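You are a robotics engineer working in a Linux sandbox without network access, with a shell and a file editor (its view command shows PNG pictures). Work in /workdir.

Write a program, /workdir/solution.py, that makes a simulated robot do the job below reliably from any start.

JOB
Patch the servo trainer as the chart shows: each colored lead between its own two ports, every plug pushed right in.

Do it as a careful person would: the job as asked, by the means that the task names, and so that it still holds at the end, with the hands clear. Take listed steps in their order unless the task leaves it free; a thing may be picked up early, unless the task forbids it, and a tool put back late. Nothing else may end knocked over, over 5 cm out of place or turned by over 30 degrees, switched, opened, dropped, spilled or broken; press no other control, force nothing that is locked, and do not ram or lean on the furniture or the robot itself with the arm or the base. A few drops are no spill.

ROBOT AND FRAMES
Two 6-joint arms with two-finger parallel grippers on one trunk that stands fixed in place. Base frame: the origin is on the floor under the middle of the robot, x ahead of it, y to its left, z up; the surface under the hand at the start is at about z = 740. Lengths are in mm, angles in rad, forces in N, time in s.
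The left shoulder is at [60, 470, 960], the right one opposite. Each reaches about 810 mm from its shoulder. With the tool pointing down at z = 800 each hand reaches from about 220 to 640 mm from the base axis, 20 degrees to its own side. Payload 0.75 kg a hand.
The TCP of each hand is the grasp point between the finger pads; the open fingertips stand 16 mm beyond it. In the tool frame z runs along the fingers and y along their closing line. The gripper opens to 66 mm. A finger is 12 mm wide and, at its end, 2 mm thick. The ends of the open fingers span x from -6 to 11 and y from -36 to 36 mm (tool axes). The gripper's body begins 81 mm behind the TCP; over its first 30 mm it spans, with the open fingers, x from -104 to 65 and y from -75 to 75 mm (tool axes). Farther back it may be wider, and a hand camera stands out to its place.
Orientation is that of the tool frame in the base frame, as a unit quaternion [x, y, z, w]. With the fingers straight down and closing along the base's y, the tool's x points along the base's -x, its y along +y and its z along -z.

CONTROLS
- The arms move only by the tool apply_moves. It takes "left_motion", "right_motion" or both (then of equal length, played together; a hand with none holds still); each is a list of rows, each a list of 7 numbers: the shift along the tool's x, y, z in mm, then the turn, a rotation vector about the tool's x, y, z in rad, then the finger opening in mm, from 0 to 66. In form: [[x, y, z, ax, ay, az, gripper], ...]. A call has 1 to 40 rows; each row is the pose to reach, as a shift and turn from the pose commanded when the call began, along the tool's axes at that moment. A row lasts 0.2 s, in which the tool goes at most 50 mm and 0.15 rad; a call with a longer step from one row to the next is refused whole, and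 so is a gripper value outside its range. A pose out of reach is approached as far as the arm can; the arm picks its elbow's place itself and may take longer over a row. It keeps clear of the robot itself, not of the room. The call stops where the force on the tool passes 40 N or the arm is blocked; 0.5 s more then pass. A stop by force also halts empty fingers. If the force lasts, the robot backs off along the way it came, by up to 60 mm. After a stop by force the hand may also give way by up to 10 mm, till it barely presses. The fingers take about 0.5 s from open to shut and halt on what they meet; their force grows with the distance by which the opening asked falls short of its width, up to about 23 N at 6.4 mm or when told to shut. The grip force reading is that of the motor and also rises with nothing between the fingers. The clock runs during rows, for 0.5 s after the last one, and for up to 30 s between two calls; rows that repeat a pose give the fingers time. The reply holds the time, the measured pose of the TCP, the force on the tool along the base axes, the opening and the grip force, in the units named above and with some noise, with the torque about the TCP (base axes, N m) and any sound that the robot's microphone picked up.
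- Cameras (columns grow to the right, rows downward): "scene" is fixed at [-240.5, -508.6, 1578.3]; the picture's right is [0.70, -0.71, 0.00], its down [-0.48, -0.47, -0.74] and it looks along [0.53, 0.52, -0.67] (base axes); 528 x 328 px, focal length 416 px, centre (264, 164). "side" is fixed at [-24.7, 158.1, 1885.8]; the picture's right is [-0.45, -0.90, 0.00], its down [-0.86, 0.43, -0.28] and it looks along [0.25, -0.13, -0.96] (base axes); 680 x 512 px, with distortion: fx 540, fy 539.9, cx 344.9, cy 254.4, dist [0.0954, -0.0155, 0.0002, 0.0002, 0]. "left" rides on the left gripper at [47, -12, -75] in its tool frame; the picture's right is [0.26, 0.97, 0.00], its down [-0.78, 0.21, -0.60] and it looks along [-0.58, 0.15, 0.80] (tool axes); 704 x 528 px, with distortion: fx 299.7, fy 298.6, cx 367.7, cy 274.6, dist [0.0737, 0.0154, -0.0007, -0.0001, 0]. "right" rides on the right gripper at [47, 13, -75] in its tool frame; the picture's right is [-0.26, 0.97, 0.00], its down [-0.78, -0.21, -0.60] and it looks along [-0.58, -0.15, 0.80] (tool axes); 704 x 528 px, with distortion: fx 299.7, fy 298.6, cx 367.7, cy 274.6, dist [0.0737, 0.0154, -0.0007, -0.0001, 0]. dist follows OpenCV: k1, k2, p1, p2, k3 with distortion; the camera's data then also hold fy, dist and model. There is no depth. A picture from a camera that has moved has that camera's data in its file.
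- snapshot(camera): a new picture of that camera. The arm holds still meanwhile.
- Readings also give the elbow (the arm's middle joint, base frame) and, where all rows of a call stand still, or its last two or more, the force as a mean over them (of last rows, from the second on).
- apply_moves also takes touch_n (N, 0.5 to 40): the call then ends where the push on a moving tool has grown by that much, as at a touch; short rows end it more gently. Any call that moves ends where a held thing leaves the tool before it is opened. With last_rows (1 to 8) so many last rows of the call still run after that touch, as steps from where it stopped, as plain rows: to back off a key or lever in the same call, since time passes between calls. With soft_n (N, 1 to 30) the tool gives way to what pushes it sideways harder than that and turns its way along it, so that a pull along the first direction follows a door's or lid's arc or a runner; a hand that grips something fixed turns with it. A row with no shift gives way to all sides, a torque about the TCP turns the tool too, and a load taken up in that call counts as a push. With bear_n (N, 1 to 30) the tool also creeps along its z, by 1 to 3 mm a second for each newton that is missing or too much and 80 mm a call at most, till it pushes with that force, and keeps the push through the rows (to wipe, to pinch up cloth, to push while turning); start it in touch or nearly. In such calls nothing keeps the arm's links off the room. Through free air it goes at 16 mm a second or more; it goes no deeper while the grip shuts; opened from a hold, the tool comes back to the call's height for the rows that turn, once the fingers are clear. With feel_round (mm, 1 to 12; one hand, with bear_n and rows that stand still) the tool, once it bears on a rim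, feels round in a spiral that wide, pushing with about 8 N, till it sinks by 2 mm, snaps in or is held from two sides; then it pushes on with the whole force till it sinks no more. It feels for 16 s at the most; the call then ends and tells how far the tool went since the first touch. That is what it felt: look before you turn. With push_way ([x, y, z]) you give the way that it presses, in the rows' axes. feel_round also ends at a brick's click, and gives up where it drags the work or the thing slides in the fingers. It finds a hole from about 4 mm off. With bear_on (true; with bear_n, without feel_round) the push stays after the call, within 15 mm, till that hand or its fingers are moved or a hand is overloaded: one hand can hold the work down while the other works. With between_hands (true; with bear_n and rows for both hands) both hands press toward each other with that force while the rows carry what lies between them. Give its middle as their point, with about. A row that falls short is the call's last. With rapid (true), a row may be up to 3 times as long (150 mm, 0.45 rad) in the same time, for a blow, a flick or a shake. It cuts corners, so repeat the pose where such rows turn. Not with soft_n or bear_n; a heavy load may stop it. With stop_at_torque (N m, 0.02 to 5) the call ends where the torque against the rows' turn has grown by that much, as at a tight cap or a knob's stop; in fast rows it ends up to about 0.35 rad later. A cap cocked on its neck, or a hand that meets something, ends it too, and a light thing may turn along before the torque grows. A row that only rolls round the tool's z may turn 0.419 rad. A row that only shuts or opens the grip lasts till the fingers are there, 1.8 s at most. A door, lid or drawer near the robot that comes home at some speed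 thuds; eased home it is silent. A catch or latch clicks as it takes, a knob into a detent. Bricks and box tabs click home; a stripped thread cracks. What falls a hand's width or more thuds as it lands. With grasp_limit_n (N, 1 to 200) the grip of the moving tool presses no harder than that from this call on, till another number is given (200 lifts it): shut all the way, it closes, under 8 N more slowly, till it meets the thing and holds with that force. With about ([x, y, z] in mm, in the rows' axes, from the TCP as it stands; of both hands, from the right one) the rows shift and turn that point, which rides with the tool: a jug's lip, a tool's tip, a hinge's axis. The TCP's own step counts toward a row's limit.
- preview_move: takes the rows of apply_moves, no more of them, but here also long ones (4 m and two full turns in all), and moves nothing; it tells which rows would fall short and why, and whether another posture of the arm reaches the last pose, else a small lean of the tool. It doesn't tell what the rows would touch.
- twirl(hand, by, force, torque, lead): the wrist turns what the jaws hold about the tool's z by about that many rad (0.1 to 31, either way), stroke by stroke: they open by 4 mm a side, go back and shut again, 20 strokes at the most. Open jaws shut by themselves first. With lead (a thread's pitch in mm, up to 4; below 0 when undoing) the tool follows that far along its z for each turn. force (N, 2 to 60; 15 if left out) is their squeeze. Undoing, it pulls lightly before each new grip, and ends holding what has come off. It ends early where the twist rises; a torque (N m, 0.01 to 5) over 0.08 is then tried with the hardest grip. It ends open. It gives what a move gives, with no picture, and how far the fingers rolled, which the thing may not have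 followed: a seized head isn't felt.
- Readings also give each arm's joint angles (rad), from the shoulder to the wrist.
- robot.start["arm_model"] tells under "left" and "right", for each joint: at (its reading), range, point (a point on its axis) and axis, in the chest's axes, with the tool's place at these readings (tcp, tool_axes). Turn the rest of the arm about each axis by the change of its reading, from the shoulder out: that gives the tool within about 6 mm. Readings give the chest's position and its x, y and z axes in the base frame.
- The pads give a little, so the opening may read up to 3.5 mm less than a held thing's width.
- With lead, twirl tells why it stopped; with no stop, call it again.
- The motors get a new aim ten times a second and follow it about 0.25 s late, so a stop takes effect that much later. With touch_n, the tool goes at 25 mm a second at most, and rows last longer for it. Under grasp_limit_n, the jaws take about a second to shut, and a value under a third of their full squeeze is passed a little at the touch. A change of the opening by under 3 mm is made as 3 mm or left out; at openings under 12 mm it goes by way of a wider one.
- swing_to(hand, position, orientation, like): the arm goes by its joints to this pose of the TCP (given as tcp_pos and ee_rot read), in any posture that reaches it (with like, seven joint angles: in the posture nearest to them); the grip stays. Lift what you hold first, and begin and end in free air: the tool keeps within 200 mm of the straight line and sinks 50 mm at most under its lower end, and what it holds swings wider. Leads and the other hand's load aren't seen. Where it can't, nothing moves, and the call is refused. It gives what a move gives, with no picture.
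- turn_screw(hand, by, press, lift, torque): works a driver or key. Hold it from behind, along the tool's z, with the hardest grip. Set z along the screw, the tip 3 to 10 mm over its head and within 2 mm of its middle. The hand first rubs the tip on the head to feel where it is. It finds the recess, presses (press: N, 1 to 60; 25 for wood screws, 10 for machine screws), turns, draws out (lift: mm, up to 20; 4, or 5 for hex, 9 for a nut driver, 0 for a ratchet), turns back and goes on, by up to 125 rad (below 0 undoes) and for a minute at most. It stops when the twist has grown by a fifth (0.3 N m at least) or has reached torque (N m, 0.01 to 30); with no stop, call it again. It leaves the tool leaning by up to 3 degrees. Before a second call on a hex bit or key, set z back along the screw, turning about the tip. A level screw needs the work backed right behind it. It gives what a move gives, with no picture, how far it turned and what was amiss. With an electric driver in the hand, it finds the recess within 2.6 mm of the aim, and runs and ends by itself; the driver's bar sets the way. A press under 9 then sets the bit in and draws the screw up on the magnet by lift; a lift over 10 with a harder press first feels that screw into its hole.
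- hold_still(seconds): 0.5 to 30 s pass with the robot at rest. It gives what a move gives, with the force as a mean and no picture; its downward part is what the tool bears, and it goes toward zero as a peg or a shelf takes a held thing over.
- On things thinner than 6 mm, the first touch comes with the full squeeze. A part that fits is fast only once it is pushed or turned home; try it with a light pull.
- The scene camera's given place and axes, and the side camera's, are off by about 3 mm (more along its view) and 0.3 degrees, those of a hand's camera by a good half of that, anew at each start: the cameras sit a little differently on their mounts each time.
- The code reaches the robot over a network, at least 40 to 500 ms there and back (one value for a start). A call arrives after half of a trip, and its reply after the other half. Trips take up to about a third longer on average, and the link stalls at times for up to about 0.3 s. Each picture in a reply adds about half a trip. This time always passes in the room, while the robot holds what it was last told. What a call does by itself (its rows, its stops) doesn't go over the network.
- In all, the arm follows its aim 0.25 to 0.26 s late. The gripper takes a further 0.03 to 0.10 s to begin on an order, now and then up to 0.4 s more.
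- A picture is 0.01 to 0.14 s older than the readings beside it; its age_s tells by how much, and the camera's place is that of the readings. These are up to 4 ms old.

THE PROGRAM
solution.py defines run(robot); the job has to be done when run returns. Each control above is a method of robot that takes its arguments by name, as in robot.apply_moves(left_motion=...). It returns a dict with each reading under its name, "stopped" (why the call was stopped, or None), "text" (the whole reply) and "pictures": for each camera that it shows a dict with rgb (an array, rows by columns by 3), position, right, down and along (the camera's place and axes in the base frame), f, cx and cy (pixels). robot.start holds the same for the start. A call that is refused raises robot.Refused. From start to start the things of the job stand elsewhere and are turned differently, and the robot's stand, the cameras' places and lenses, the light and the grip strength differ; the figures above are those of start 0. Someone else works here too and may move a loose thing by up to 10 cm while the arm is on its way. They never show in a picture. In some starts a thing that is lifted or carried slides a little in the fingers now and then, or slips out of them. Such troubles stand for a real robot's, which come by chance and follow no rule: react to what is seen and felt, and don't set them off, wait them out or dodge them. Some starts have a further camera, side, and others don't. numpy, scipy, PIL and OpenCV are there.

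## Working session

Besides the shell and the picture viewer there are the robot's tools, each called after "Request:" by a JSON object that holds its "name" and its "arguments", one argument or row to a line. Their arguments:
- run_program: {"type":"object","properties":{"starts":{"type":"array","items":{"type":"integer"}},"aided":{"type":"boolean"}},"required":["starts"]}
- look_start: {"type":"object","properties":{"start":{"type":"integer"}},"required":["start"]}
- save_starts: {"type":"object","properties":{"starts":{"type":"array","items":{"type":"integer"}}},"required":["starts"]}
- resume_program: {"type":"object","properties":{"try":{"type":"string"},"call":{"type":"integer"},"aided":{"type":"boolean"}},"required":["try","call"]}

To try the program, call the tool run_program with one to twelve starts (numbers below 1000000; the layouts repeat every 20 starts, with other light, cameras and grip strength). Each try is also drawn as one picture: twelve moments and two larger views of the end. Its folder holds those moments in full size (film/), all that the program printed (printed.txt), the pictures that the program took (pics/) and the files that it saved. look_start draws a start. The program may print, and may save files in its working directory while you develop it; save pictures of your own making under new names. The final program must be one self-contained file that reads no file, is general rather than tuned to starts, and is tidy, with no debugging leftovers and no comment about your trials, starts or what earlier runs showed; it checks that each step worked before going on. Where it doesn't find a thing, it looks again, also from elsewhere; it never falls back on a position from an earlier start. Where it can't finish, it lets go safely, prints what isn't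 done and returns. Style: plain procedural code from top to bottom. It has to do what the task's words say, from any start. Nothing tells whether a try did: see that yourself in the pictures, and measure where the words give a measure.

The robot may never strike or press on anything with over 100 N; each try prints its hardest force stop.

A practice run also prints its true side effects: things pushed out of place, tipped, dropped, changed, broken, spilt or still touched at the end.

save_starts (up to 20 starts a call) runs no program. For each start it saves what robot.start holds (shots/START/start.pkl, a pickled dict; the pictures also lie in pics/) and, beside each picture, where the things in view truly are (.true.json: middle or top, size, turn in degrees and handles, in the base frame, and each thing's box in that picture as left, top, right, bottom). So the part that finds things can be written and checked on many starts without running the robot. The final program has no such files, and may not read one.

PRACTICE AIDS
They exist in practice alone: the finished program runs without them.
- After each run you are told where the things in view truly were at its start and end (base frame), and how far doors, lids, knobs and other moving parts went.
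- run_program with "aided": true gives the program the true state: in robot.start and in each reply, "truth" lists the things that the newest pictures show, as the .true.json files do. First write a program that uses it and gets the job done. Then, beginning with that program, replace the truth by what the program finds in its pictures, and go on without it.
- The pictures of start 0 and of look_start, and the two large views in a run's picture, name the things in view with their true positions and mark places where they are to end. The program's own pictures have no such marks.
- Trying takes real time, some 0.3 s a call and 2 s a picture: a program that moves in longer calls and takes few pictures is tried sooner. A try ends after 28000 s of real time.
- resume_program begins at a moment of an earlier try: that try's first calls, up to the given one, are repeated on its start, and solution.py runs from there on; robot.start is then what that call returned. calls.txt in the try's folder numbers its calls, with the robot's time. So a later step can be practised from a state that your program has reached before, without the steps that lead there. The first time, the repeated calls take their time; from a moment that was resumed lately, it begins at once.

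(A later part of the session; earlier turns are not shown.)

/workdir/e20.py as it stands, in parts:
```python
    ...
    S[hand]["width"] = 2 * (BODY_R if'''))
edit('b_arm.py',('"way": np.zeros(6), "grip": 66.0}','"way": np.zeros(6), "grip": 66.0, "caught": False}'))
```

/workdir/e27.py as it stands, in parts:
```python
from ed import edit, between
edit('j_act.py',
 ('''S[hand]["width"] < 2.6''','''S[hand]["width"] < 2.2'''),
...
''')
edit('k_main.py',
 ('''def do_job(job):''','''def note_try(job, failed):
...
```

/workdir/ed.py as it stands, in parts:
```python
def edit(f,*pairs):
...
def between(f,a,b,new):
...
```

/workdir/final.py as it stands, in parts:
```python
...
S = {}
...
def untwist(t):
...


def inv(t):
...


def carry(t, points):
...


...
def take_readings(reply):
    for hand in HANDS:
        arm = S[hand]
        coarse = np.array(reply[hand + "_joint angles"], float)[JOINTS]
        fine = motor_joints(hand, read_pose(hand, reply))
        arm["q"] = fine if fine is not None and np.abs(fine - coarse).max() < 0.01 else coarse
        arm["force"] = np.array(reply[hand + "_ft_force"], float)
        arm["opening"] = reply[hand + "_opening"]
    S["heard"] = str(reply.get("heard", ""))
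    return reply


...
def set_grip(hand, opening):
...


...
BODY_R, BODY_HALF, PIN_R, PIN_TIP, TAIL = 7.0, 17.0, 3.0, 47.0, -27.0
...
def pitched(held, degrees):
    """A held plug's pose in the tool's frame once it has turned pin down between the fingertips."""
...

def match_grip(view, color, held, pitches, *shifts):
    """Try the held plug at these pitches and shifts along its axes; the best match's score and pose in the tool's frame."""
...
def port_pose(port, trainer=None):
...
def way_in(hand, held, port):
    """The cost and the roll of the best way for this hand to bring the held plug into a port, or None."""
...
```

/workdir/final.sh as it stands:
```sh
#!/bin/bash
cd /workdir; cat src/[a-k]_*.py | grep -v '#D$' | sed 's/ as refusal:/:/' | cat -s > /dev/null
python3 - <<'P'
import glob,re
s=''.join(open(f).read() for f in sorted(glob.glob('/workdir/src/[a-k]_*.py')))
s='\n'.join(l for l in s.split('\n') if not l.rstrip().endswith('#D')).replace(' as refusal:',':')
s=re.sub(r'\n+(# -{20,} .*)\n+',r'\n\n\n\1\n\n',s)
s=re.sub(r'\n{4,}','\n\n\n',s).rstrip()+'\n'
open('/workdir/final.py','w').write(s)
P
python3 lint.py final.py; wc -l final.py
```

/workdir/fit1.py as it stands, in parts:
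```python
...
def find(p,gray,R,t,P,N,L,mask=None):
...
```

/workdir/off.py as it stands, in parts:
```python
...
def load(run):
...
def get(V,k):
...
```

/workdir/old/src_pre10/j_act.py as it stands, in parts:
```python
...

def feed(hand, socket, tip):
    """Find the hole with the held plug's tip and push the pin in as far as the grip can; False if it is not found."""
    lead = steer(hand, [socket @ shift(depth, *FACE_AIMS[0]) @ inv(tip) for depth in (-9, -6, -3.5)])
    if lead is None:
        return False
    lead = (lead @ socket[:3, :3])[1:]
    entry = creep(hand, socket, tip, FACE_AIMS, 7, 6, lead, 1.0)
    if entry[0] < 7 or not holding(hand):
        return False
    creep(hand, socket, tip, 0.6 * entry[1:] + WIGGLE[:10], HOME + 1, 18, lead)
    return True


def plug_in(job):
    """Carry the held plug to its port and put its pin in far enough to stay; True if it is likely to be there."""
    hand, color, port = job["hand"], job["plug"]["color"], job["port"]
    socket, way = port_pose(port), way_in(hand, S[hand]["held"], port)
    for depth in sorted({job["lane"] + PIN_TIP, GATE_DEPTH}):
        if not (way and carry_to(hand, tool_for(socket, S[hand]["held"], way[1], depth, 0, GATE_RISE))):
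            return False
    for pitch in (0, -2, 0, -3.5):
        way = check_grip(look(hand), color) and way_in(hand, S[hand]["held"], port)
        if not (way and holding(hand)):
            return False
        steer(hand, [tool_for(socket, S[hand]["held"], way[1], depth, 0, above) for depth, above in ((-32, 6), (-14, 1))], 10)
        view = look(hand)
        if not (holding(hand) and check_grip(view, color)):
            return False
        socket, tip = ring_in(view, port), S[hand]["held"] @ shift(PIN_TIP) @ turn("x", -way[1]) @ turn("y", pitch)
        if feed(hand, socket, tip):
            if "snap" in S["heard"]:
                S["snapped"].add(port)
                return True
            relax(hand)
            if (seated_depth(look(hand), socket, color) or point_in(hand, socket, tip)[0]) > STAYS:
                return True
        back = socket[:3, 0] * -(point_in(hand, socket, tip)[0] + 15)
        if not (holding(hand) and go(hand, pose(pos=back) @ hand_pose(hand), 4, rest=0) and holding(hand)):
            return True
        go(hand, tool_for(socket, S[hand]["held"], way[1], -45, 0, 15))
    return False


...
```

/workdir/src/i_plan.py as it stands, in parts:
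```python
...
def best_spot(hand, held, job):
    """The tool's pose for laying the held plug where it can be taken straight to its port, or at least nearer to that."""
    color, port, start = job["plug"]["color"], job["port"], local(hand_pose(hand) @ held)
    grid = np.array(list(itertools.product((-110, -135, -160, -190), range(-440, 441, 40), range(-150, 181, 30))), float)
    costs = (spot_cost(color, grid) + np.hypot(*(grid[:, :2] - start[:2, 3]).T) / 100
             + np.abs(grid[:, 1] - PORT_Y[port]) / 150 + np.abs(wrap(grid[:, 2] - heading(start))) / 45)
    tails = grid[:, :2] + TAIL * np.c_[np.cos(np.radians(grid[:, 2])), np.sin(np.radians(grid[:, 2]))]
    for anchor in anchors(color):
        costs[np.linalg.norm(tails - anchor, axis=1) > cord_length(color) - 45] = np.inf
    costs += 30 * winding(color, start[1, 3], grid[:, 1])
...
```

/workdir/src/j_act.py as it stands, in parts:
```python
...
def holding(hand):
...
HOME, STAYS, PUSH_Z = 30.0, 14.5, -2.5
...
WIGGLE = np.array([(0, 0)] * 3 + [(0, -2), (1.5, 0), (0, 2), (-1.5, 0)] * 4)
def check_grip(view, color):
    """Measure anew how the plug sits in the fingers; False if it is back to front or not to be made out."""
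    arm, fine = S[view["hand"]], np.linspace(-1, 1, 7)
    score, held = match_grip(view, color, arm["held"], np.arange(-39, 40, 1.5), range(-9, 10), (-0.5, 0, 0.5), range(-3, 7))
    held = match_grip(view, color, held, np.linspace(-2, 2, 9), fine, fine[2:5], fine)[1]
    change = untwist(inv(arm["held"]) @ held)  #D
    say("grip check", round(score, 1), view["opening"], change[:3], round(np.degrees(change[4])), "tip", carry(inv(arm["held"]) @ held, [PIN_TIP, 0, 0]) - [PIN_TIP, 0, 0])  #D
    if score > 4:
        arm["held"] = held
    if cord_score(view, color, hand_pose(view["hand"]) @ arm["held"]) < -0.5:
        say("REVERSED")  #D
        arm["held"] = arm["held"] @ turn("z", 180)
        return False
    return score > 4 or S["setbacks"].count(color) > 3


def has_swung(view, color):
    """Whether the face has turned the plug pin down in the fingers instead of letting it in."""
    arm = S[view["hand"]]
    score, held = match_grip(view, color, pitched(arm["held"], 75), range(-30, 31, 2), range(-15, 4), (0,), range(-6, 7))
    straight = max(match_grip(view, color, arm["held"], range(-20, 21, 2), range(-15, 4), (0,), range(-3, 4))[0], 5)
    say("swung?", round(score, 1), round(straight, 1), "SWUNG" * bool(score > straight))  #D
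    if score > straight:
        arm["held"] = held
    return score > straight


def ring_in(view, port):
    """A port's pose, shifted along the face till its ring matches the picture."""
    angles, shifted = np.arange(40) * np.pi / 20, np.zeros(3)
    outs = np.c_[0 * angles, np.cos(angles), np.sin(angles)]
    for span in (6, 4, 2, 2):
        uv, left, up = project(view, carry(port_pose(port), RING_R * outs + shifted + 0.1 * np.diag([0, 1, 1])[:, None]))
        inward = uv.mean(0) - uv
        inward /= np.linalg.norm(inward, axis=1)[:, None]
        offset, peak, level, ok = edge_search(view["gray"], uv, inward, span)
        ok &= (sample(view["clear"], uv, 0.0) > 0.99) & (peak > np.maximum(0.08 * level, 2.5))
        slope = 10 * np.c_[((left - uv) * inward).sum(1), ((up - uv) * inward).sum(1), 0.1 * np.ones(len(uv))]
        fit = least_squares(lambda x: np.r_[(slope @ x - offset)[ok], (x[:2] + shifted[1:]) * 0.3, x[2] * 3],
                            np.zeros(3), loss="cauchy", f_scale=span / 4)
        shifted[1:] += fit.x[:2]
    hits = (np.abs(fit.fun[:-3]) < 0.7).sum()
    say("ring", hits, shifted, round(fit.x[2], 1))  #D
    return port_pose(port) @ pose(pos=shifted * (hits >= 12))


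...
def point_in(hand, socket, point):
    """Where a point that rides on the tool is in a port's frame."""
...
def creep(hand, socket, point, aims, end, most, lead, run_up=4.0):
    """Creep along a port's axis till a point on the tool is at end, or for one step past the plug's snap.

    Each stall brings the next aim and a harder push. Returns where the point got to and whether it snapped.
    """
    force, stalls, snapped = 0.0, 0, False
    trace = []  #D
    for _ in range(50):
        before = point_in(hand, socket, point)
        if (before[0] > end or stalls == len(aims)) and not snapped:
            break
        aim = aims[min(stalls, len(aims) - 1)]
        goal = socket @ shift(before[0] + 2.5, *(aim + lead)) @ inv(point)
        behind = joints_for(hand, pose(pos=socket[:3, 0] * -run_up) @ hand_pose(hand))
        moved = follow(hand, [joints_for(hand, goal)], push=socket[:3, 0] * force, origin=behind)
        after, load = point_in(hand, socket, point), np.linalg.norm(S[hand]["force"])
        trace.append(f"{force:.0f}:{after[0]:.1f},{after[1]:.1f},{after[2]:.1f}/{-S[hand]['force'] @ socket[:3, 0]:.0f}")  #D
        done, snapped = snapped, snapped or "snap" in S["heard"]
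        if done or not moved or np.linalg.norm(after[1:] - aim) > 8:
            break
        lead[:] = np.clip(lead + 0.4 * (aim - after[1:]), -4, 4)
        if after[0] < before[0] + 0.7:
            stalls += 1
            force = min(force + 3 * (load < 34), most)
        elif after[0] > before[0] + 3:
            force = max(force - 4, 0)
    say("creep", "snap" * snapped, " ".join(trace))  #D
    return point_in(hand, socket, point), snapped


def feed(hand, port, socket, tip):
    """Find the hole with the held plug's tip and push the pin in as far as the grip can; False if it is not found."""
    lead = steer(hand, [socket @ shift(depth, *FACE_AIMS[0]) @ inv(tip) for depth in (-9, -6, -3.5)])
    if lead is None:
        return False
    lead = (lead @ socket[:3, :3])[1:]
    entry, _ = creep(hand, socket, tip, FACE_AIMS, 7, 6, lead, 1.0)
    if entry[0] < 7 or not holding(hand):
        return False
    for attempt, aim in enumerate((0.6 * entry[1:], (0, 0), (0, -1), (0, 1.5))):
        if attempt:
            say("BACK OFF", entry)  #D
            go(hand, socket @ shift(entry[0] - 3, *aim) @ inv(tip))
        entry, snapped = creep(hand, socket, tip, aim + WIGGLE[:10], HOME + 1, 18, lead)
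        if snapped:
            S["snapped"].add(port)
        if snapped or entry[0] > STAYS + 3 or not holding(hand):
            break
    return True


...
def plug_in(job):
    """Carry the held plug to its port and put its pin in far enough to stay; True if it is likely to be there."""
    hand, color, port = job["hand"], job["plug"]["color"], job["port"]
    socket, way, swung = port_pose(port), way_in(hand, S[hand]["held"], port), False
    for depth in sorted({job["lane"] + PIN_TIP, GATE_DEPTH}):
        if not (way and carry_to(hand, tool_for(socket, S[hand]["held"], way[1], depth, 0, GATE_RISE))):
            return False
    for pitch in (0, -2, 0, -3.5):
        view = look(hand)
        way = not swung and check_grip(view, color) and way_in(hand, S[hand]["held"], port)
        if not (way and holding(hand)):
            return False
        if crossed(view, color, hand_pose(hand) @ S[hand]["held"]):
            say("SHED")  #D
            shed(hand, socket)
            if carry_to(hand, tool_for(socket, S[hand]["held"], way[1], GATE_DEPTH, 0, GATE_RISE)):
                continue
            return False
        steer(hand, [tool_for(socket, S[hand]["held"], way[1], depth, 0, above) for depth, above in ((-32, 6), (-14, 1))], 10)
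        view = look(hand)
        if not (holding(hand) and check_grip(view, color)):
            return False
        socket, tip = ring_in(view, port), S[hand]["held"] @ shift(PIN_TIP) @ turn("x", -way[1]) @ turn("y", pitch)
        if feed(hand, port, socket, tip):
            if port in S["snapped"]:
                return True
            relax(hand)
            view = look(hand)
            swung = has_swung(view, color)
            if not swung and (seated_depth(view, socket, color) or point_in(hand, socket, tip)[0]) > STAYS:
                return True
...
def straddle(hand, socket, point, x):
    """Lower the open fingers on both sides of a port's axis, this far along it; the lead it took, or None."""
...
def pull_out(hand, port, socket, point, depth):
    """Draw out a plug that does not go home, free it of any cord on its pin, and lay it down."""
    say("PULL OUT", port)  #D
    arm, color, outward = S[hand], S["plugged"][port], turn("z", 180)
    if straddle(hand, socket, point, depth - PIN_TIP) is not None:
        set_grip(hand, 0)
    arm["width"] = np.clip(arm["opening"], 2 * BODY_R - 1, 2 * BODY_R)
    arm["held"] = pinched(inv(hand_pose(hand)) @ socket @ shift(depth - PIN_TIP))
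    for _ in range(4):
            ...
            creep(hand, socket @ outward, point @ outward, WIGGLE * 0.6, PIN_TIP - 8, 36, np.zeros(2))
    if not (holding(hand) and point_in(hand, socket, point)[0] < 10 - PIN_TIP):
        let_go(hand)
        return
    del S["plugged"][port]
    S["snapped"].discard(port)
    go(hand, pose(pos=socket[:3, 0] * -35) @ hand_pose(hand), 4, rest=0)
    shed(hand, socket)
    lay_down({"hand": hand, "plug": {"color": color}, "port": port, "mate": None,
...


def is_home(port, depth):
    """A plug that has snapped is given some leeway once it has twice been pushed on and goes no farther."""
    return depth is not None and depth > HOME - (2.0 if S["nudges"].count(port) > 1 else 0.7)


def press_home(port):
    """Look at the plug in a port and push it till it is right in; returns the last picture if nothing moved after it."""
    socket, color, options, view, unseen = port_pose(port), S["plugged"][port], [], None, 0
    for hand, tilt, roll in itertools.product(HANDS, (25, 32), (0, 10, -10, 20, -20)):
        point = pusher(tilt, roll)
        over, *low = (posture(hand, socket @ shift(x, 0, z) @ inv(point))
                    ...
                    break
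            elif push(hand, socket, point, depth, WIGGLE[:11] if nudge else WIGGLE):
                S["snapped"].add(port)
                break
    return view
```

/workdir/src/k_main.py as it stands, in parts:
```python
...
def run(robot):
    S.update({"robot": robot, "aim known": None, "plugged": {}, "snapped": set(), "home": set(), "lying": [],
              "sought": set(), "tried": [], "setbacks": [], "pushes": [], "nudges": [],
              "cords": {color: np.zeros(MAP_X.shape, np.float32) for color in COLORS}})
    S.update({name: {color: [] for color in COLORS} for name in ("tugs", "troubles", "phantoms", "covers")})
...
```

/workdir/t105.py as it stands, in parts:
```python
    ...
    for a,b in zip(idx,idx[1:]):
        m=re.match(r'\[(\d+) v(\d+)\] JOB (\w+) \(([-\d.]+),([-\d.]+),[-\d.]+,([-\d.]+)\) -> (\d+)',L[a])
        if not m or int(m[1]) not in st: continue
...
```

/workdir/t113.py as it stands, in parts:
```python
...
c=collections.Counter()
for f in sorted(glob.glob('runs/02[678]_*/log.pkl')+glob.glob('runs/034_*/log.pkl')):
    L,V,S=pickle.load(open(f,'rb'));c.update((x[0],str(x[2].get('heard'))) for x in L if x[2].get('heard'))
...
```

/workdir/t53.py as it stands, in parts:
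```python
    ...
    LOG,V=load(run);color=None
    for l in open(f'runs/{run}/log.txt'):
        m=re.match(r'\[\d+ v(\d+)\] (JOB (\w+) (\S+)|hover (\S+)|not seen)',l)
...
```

```bash
cd /workdir && cat > t116.py <<'E'
exec(open('off.py').read())
import re
def say(*a):pass
runs=sorted(f[5:17] for f in glob.glob('runs/02[78]_*/log.pkl')+glob.glob('runs/034_*/log.pkl'))
sts=[]
for run in runs[int(sys.argv[1])::2]:
    LOG,V=load(run);L=open(f'runs/{run}/log.txt').read().split('\n');color=None
    for i,l in enumerate(L):
        m=re.search(r'JOB (\w+)',l)
        if m:color=m[1]
        m=re.match(r'\[(\d+) v(\d+)\] ring',l)
        if m and int(m[2])+1<len(V):
            k=int(m[2]);h=[v['held'] for v in V[k+1:] if v['hand']==V[k]['hand']]
            if h: sts.append((round((inv(h[0])@[2,0,14,1])[0],1),run[-3:],k,'snap' in ''.join(L[i+1:i+3])))
        m=re.match(r'\[(\d+) v(\d+)\] swung\? (\S+) (\S+)',l)
        if m:
            v=get(V,int(m[2]));held=v['held']
            sc,h=match_grip(v,color,pitched(held,-70),range(-24,25,2),range(-15,4),(0,),range(-6,7))
            sts.append(None);sts.pop()
            if sc>float(m[4])-8:print(run,m[2],color,'down',m[3],'straight',m[4],'up',round(sc,1),round(np.degrees(untwist(inv(held)@h)[4])),'<<<<'*int(sc>float(m[4])),'|',' '.join(x[x.find(']')+2:][:30] for x in L[i+1:i+2]),flush=True)
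            else:print('.',end='')
print(len(sts),[tuple(map(str,s)) for s in sorted(sts)[-8:]])
E
(python3 t116.py 0 > o1.txt 2>&1 & python3 t116.py 1 > o2.txt 2>&1; wait); cat o1.txt o2.txt
```

```text
............027_start148 79 black down -0.7 straight 8.0 up 0.5 -56  | seated black 19.7 h20 s0.74 e1
.027_start152 68 black down 1.9 straight 11.8 up 5.6 -70  | seated black 18.5 h23 s0.82 e1
.....027_start155 64 blue down 1.5 straight 8.1 up 1.2 -82  | seated blue 18.2 h6 s0.18 e4 r
...028_start160 64 red down 5.4 straight 9.8 up 5.3 -52  | seated red 16.4 h14 s0.50 e10 
028_start160 84 yellow down -3.8 straight 11.2 up 8.6 -66  | seated yellow 18.4 h14 s0.61 e
...028_start164 69 orange down 2.0 straight 10.2 up 2.3 -76  | seated orange 20.9 h21 s0.72 e
......028_start169 72 yellow down -0.2 straight 12.5 up 4.7 -76  | seated yellow 18.9 h17 s0.65 e
..028_start171 43 black down -5.1 straight 13.0 up 5.9 -52  | seated black 22.5 h13 s0.57 e1
028_start171 61 green down 5.4 straight 5.6 up 2.8 -70  | seated green 24.5 h11 s0.38 e3
........034_start183 60 orange down 5.7 straight 10.7 up 6.2 -72  | seated orange 27.4 h17 s0.61 e
.............034_start192 85 black down 0.5 straight 8.4 up 1.1 -74  | seated black 22.8 h22 s0.88 e1
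..034_start195 32 blue down -1.2 straight 5.3 up 0.6 -84  | seated blue 28.1 h4 s0.13 e4 r
.034_start195 78 black down -1.4 straight 8.2 up 4.6 -56  | seated black 19.9 h17 s0.68 e1
...217 [('6.9', '181', '63', 'True'), ('7.0', '183', '83', 'True'), ('7.5', '152', '136', 'True'), ('7.9', '136', '100', 'True'), ('8.0', '181', '84', 'True'), ('8.4', '155', '88', 'True'), ('8.9', '197', '110', 'True'), ('11.9', '160', '92', 'False')]
....027_start145 77 black down 2.0 straight 10.2 up 3.0 -66  | seated black 17.5 h23 s0.88 e1
.......027_start153 83 yellow down -0.7 straight 8.4 up 3.3 -46  | seated yellow 24.1 h19 s0.66 e
..028_start162 31 green down -0.0 straight 10.9 up 3.4 -52  | seated green 27.0 h17 s0.71 e1
.....028_start162 93 yellow down -2.1 straight 14.4 up 8.0 -54  | seated yellow 26.7 h19 s0.63 e
...........028_start170 99 black down 1.3 straight 7.8 up 3.2 -70  | seated black 21.2 h27 s0.96 e1
.028_start172 50 green down -3.5 straight 5.8 up 3.1 -80  | seated green 13.3 h8 s0.20 e5 
......028_start178 86 black down -1.9 straight 11.8 up 5.1 -56  | seated black 18.2 h12 s0.44 e1
.....034_start185 77 black down 0.6 straight 8.7 up 3.7 -72  | seated black 26.6 h28 s0.88 e1
.....034_start194 51 black down 0.0 straight 8.9 up 1.3 -58  | seated black 18.2 h21 s0.84 e1
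034_start194 62 blue down 0.6 straight 5 up 1.1 -88  | seated blue 17.9 h3 s0.10 e3 r
.034_start196 50 blue down -0.4 straight 8.3 up 1.2 -64  | seated blue 21.5 h13 s0.59 e8 
........219 [('6.4', '172', '149', 'True'), ('6.7', '182', '66', 'True'), ('7.4', '199', '50', 'True'), ('7.6', '172', '161', 'True'), ('7.9', '199', '84', 'True'), ('8.3', '190', '75', 'False'), ('8.6', '196', '142', 'False'), ('9.1', '182', '78', 'True')]
```

```bash
cd /workdir && cat > e28.py <<'E'
from ed import edit, between
edit('b_arm.py',
 ('''    S["heard"] = str(reply.get("heard", ""))
''','''    S["snap"] = "snap" in str(reply.get("heard", ""))
    if S["snap"]:
        S["snapped"].add(S["port at hand"])
'''))
between('j_act.py','def has_swung(view, color):','def ring_in','''def has_swung(view, color):
    """Whether the face has turned the plug pin down or pin up in the fingers instead of letting it in."""
    arm = S[view["hand"]]
    score, held = max((match_grip(view, color, pitched(arm["held"], pitch), range(-span, span + 1, 2), range(-15, 4), (0,),
                                  range(-6, 7)) for pitch, span in ((75, 30), (-70, 24))), key=lambda match: match[0])
    straight = max(match_grip(view, color, arm["held"], range(-20, 21, 2), range(-15, 4), (0,), range(-3, 4))[0], 5)
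    say("swung?", round(score, 1), round(straight, 1), "SWUNG" * bool(score > straight))  #D
    if score > straight:
        arm["held"] = held
    return score > straight


''')
edit('j_act.py',
 ('''False if it is back to front or not to be made out."""''','''False if it is back to front, slipping out or not to be made out."""'''),
 ('''    return score > 4 or S["setbacks"].count(color) > 3
''','''    station = carry(inv(arm["held"]), (2, 0, 14))[0]
    say("SLIPPED", station) if station >= BODY_HALF - 6 else 0  #D
    return station < BODY_HALF - 6 and (score > 4 or S["setbacks"].count(color) > 3)
'''),
 ('''snapped or "snap" in S["heard"]''','''snapped or S["snap"]'''),
 ('''def feed(hand, port, socket, tip):''','''def feed(hand, socket, tip):'''),
 ('''        if snapped:
            S["snapped"].add(port)
''',''),
 ('''if feed(hand, port, socket, tip):''','''if feed(hand, socket, tip):'''),
 ('''    socket, way, swung = port_pose(port), way_in(hand, S[hand]["held"], port), False
''','''    socket, way, swung = port_pose(port), way_in(hand, S[hand]["held"], port), False
    S["port at hand"] = port
    S["snapped"].discard(port)
'''),
 ('''    if straddle(hand, socket, point, depth - PIN_TIP) is not None:
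        set_grip(hand, 0)
''','''    if straddle(hand, socket, point, depth - PIN_TIP) is not None and set_grip(hand, 0) < 1.5 * BODY_R:
        say("NOTHING THERE")  #D
        del S["plugged"][port]
'''),
 ('''"""Draw out a plug that does not go home, free it of any cord on its pin, and lay it down."""''',
  '''"""Draw out a plug that does not go home, free it of any cord on its pin, and lay it down; the port may prove empty."""'''),
 ('''    if not (holding(hand) and point_in(hand, socket, point)[0] < 10 - PIN_TIP):
''','''    if not (port in S["plugged"] and holding(hand) and point_in(hand, socket, point)[0] < 10 - PIN_TIP):
'''),
 ('''    """A plug that has snapped is given some leeway once it has twice been pushed on and goes no farther."""
    return depth is not None and depth > HOME - (2.0 if S["nudges"].count(port) > 1 else 0.7)
''','''    """A plug must be heard to snap and seen right in; it is given some leeway once two more pushes move it no farther."""
    return port in S["snapped"] and depth is not None and depth > HOME - (2.0 if S["nudges"].count(port) > 1 else 0.5)
'''),
 ('''    socket, color, options, view, unseen = port_pose(port), S["plugged"][port], [], None, 0
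''','''    socket, color, options, view, unseen = port_pose(port), S["plugged"][port], [], None, 0
    S["port at hand"] = port
'''),
 ('''                del S["plugged"][port]
                S["snapped"].discard(port)
                break
''','''                del S["plugged"][port]
                break
'''),
 ('''WIGGLE[:11] if nudge else WIGGLE):
                S["snapped"].add(port)
''','''WIGGLE[:11] if nudge else WIGGLE):
'''))
edit('k_main.py',
 ('''    S.update({"robot": robot, "aim known": None, "plugged": {}, "snapped": set(), "home": set(), "lying": [],
              "sought": set(), "tried": [], "setbacks": [], "pushes": [], "nudges": [],
''','''    S.update({"robot": robot, "aim known": None, "port at hand": None, "plugged": {}, "snapped": set(), "home": set(),
              "lying": [], "sought": set(), "tried": [], "setbacks": [], "pushes": [], "nudges": [],
'''))
E
python3 e28.py && ./final.sh && grep -n '"heard"\|"snap"\|"snapped"\|port at hand' final.py | cut -c1-170; sed -n '/^def pull_out/,/^# ----/p' final.py
python3 t115.py 2>&1 | grep -E "swung|SLIPPED|True|False" | head -14
```

```text
unused globals []
long lines []
2062 final.py
261:    S["snap"] = "snap" in str(reply.get("heard", ""))
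262:    if S["snap"]:
263:        S["snapped"].add(S["port at hand"])
1778:        done, snapped = snapped, snapped or S["snap"]
1818:    S["port at hand"] = port
1819:    S["snapped"].discard(port)
1839:            if port in S["snapped"]:
1894:    S["snapped"].discard(port)
1904:    return port in S["snapped"] and depth is not None and depth > HOME - (2.0 if S["nudges"].count(port) > 1 else 0.5)
1910:    S["port at hand"] = port
1914:                      for x, z in ((-20 if port in S["snapped"] else -32, 95), (-55, 0), (-31, 0)))
1939:            view, nudge = None, port in S["snapped"] and depth > HOME - 2
1985:        if port not in S["snapped"]:
2045:    S.update({"robot": robot, "aim known": None, "port at hand": None, "plugged": {}, "snapped": set(), "home": set(),
def pull_out(hand, port, socket, point, depth):
    """Draw out a plug that does not go home, free it of any cord on its pin, and lay it down; the port may prove empty."""
    arm, color, outward = S[hand], S["plugged"][port], turn("z", 180)
    if straddle(hand, socket, point, depth - PIN_TIP) is not None and set_grip(hand, 0) < 1.5 * BODY_R:
        del S["plugged"][port]
    arm["width"] = np.clip(arm["opening"], 2 * BODY_R - 1, 2 * BODY_R)
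    arm["held"] = pinched(inv(hand_pose(hand)) @ socket @ shift(depth - PIN_TIP))
    for _ in range(4):
        if holding(hand):
            creep(hand, socket @ outward, point @ outward, WIGGLE * 0.6, PIN_TIP - 8, 36, np.zeros(2))
    if not (port in S["plugged"] and holding(hand) and point_in(hand, socket, point)[0] < 10 - PIN_TIP):
        let_go(hand)
        return
    del S["plugged"][port]
    S["snapped"].discard(port)
    go(hand, pose(pos=socket[:3, 0] * -35) @ hand_pose(hand), 4, rest=0)
    shed(hand, socket)
    lay_down({"hand": hand, "plug": {"color": color}, "port": port, "mate": None,
              "tool": socket @ shift(-130, 0, BODY_R - PORT_Z) @ inv(arm["held"])})
    forget_lead(color)


def is_home(port, depth):
    """A plug must be heard to snap and seen right in; it is given some leeway once two more pushes move it no farther."""
    return port in S["snapped"] and depth is not None and depth > HOME - (2.0 if S["nudges"].count(port) > 1 else 0.5)


def press_home(port):
    """Look at the plug in a port and push it till it is right in; returns the last picture if nothing moved after it."""
    socket, color, options, view, unseen = port_pose(port), S["plugged"][port], [], None, 0
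    S["port at hand"] = port
    for hand, tilt, roll in itertools.product(HANDS, (25, 32), (0, 10, -10, 20, -20)):
        point = pusher(tilt, roll)
        over, *low = (posture(hand, socket @ shift(x, 0, z) @ inv(point))
                      for x, z in ((-20 if port in S["snapped"] else -32, 95), (-55, 0), (-31, 0)))
        if over is not None and all(q is not None for q in low):
            cost = strain(low[1]) + abs(roll) / 10 + (tilt - 25) / 10 + 0.3 * np.abs(over - S[hand]["q"]).max()
            options.append([cost, hand, point, over])
    for attempt in range(6 if options else 0):
        option = min(options, key=lambda option: option[0])
        _, hand, point, over = option
        option[0] += 0.7 * attempt
        if not travel(hand, over, OPEN):
            continue
        view = look(hand)
        socket = socket_in(view, port)
        depth = seated_depth(view, socket, color)
        if depth is None:
            option[0] += 2
            unseen += 1
            if unseen == 3:
                del S["plugged"][port]
                break
        elif is_home(port, depth):
            S["home"].add(port)
            break
        elif S["pushes"].count(port) == 15:
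            break
        else:
            view, nudge = None, port in S["snapped"] and depth > HOME - 2
            S["pushes"].append(port)
            if nudge:
                S["nudges"].append(port)
            if S["pushes"].count(port) % 4 == 0 and not nudge:
                pull_out(hand, port, socket, point, depth)
                if port not in S["plugged"]:
                    break
            elif push(hand, socket, point, depth, WIGGLE[:11] if nudge else WIGGLE):
                break
    return view


# ---------------------------------------------------------------- the job
437 True [-3.2  0.5 -0.7]
440 True [-4.3  1.   2.3]
    swung? 9.5 24.1 
475 True [2.9 1.  2.6]
478 True [3.4 0.7 3.3]
    swung? 5.7 13.2 
514 True [7.3 0.7 6.3]
    SLIPPED 16.356123123216342
517 False [16.4  1.2  9.4]
    swung? 20.8 5 SWUNG
437 True [-3.2  0.5 -0.7]
440 True [-4.3  1.   2.3]
    swung? 9.5 24.1 
475 True [2.9 1.  2.6]
```

```bash
cd /workdir && ./final.sh && wc -l final.py solution.py && diff <(cat final.py) solution.py | head -150
```

```text
unused globals []
long lines []
2062 final.py
  2062 final.py
  2059 solution.py
  4121 total
261,263c261
<     S["snap"] = "snap" in str(reply.get("heard", ""))
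<     if S["snap"]:
<         S["snapped"].add(S["port at hand"])
---
>     S["heard"] = str(reply.get("heard", ""))
1691c1689
<     """Measure anew how the plug sits in the fingers; False if it is back to front, slipping out or not to be made out."""
---
>     """Measure anew how the plug sits in the fingers; False if it is back to front or not to be made out."""
1700,1701c1698
<     station = carry(inv(arm["held"]), (2, 0, 14))[0]
<     return station < BODY_HALF - 6 and (score > 4 or S["setbacks"].count(color) > 3)
---
>     return score > 4 or S["setbacks"].count(color) > 3
1705c1702
<     """Whether the face has turned the plug pin down or pin up in the fingers instead of letting it in."""
---
>     """Whether the face has turned the plug pin down in the fingers instead of letting it in."""
1707,1708c1704
<     score, held = max((match_grip(view, color, pitched(arm["held"], pitch), range(-span, span + 1, 2), range(-15, 4), (0,),
<                                   range(-6, 7)) for pitch, span in ((75, 30), (-70, 24))), key=lambda match: match[0])
---
>     score, held = match_grip(view, color, pitched(arm["held"], 75), range(-30, 31, 2), range(-15, 4), (0,), range(-6, 7))
1778c1774
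<         done, snapped = snapped, snapped or S["snap"]
---
>         done, snapped = snapped, snapped or "snap" in S["heard"]
1790c1786
< def feed(hand, socket, tip):
---
> def feed(hand, port, socket, tip):
1802a1799,1800
>         if snapped:
>             S["snapped"].add(port)
1818,1819d1815
<     S["port at hand"] = port
<     S["snapped"].discard(port)
1838c1834
<         if feed(hand, socket, tip):
---
>         if feed(hand, port, socket, tip):
1881c1877
<     """Draw out a plug that does not go home, free it of any cord on its pin, and lay it down; the port may prove empty."""
---
>     """Draw out a plug that does not go home, free it of any cord on its pin, and lay it down."""
1883,1884c1879,1880
<     if straddle(hand, socket, point, depth - PIN_TIP) is not None and set_grip(hand, 0) < 1.5 * BODY_R:
<         del S["plugged"][port]
---
>     if straddle(hand, socket, point, depth - PIN_TIP) is not None:
>         set_grip(hand, 0)
1890c1886
<     if not (port in S["plugged"] and holding(hand) and point_in(hand, socket, point)[0] < 10 - PIN_TIP):
---
>     if not (holding(hand) and point_in(hand, socket, point)[0] < 10 - PIN_TIP):
1903,1904c1899,1900
<     """A plug must be heard to snap and seen right in; it is given some leeway once two more pushes move it no farther."""
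<     return port in S["snapped"] and depth is not None and depth > HOME - (2.0 if S["nudges"].count(port) > 1 else 0.5)
---
>     """A plug that has snapped is given some leeway once it has twice been pushed on and goes no farther."""
>     return depth is not None and depth > HOME - (2.0 if S["nudges"].count(port) > 1 else 0.7)
1910d1905
<     S["port at hand"] = port
1931a1927
>                 S["snapped"].discard(port)
1947a1944
>                 S["snapped"].add(port)
2045,2046c2042,2043
<     S.update({"robot": robot, "aim known": None, "port at hand": None, "plugged": {}, "snapped": set(), "home": set(),
<               "lying": [], "sought": set(), "tried": [], "setbacks": [], "pushes": [], "nudges": [],
---
>     S.update({"robot": robot, "aim known": None, "plugged": {}, "snapped": set(), "home": set(), "lying": [],
>               "sought": set(), "tried": [], "setbacks": [], "pushes": [], "nudges": [],
```

```bash
cd /workdir && cp final.py solution.py && cp final.py old/final_036.py && cp -r src old/src_036 && python3 -m py_compile solution.py
```

```text
(no output)
```

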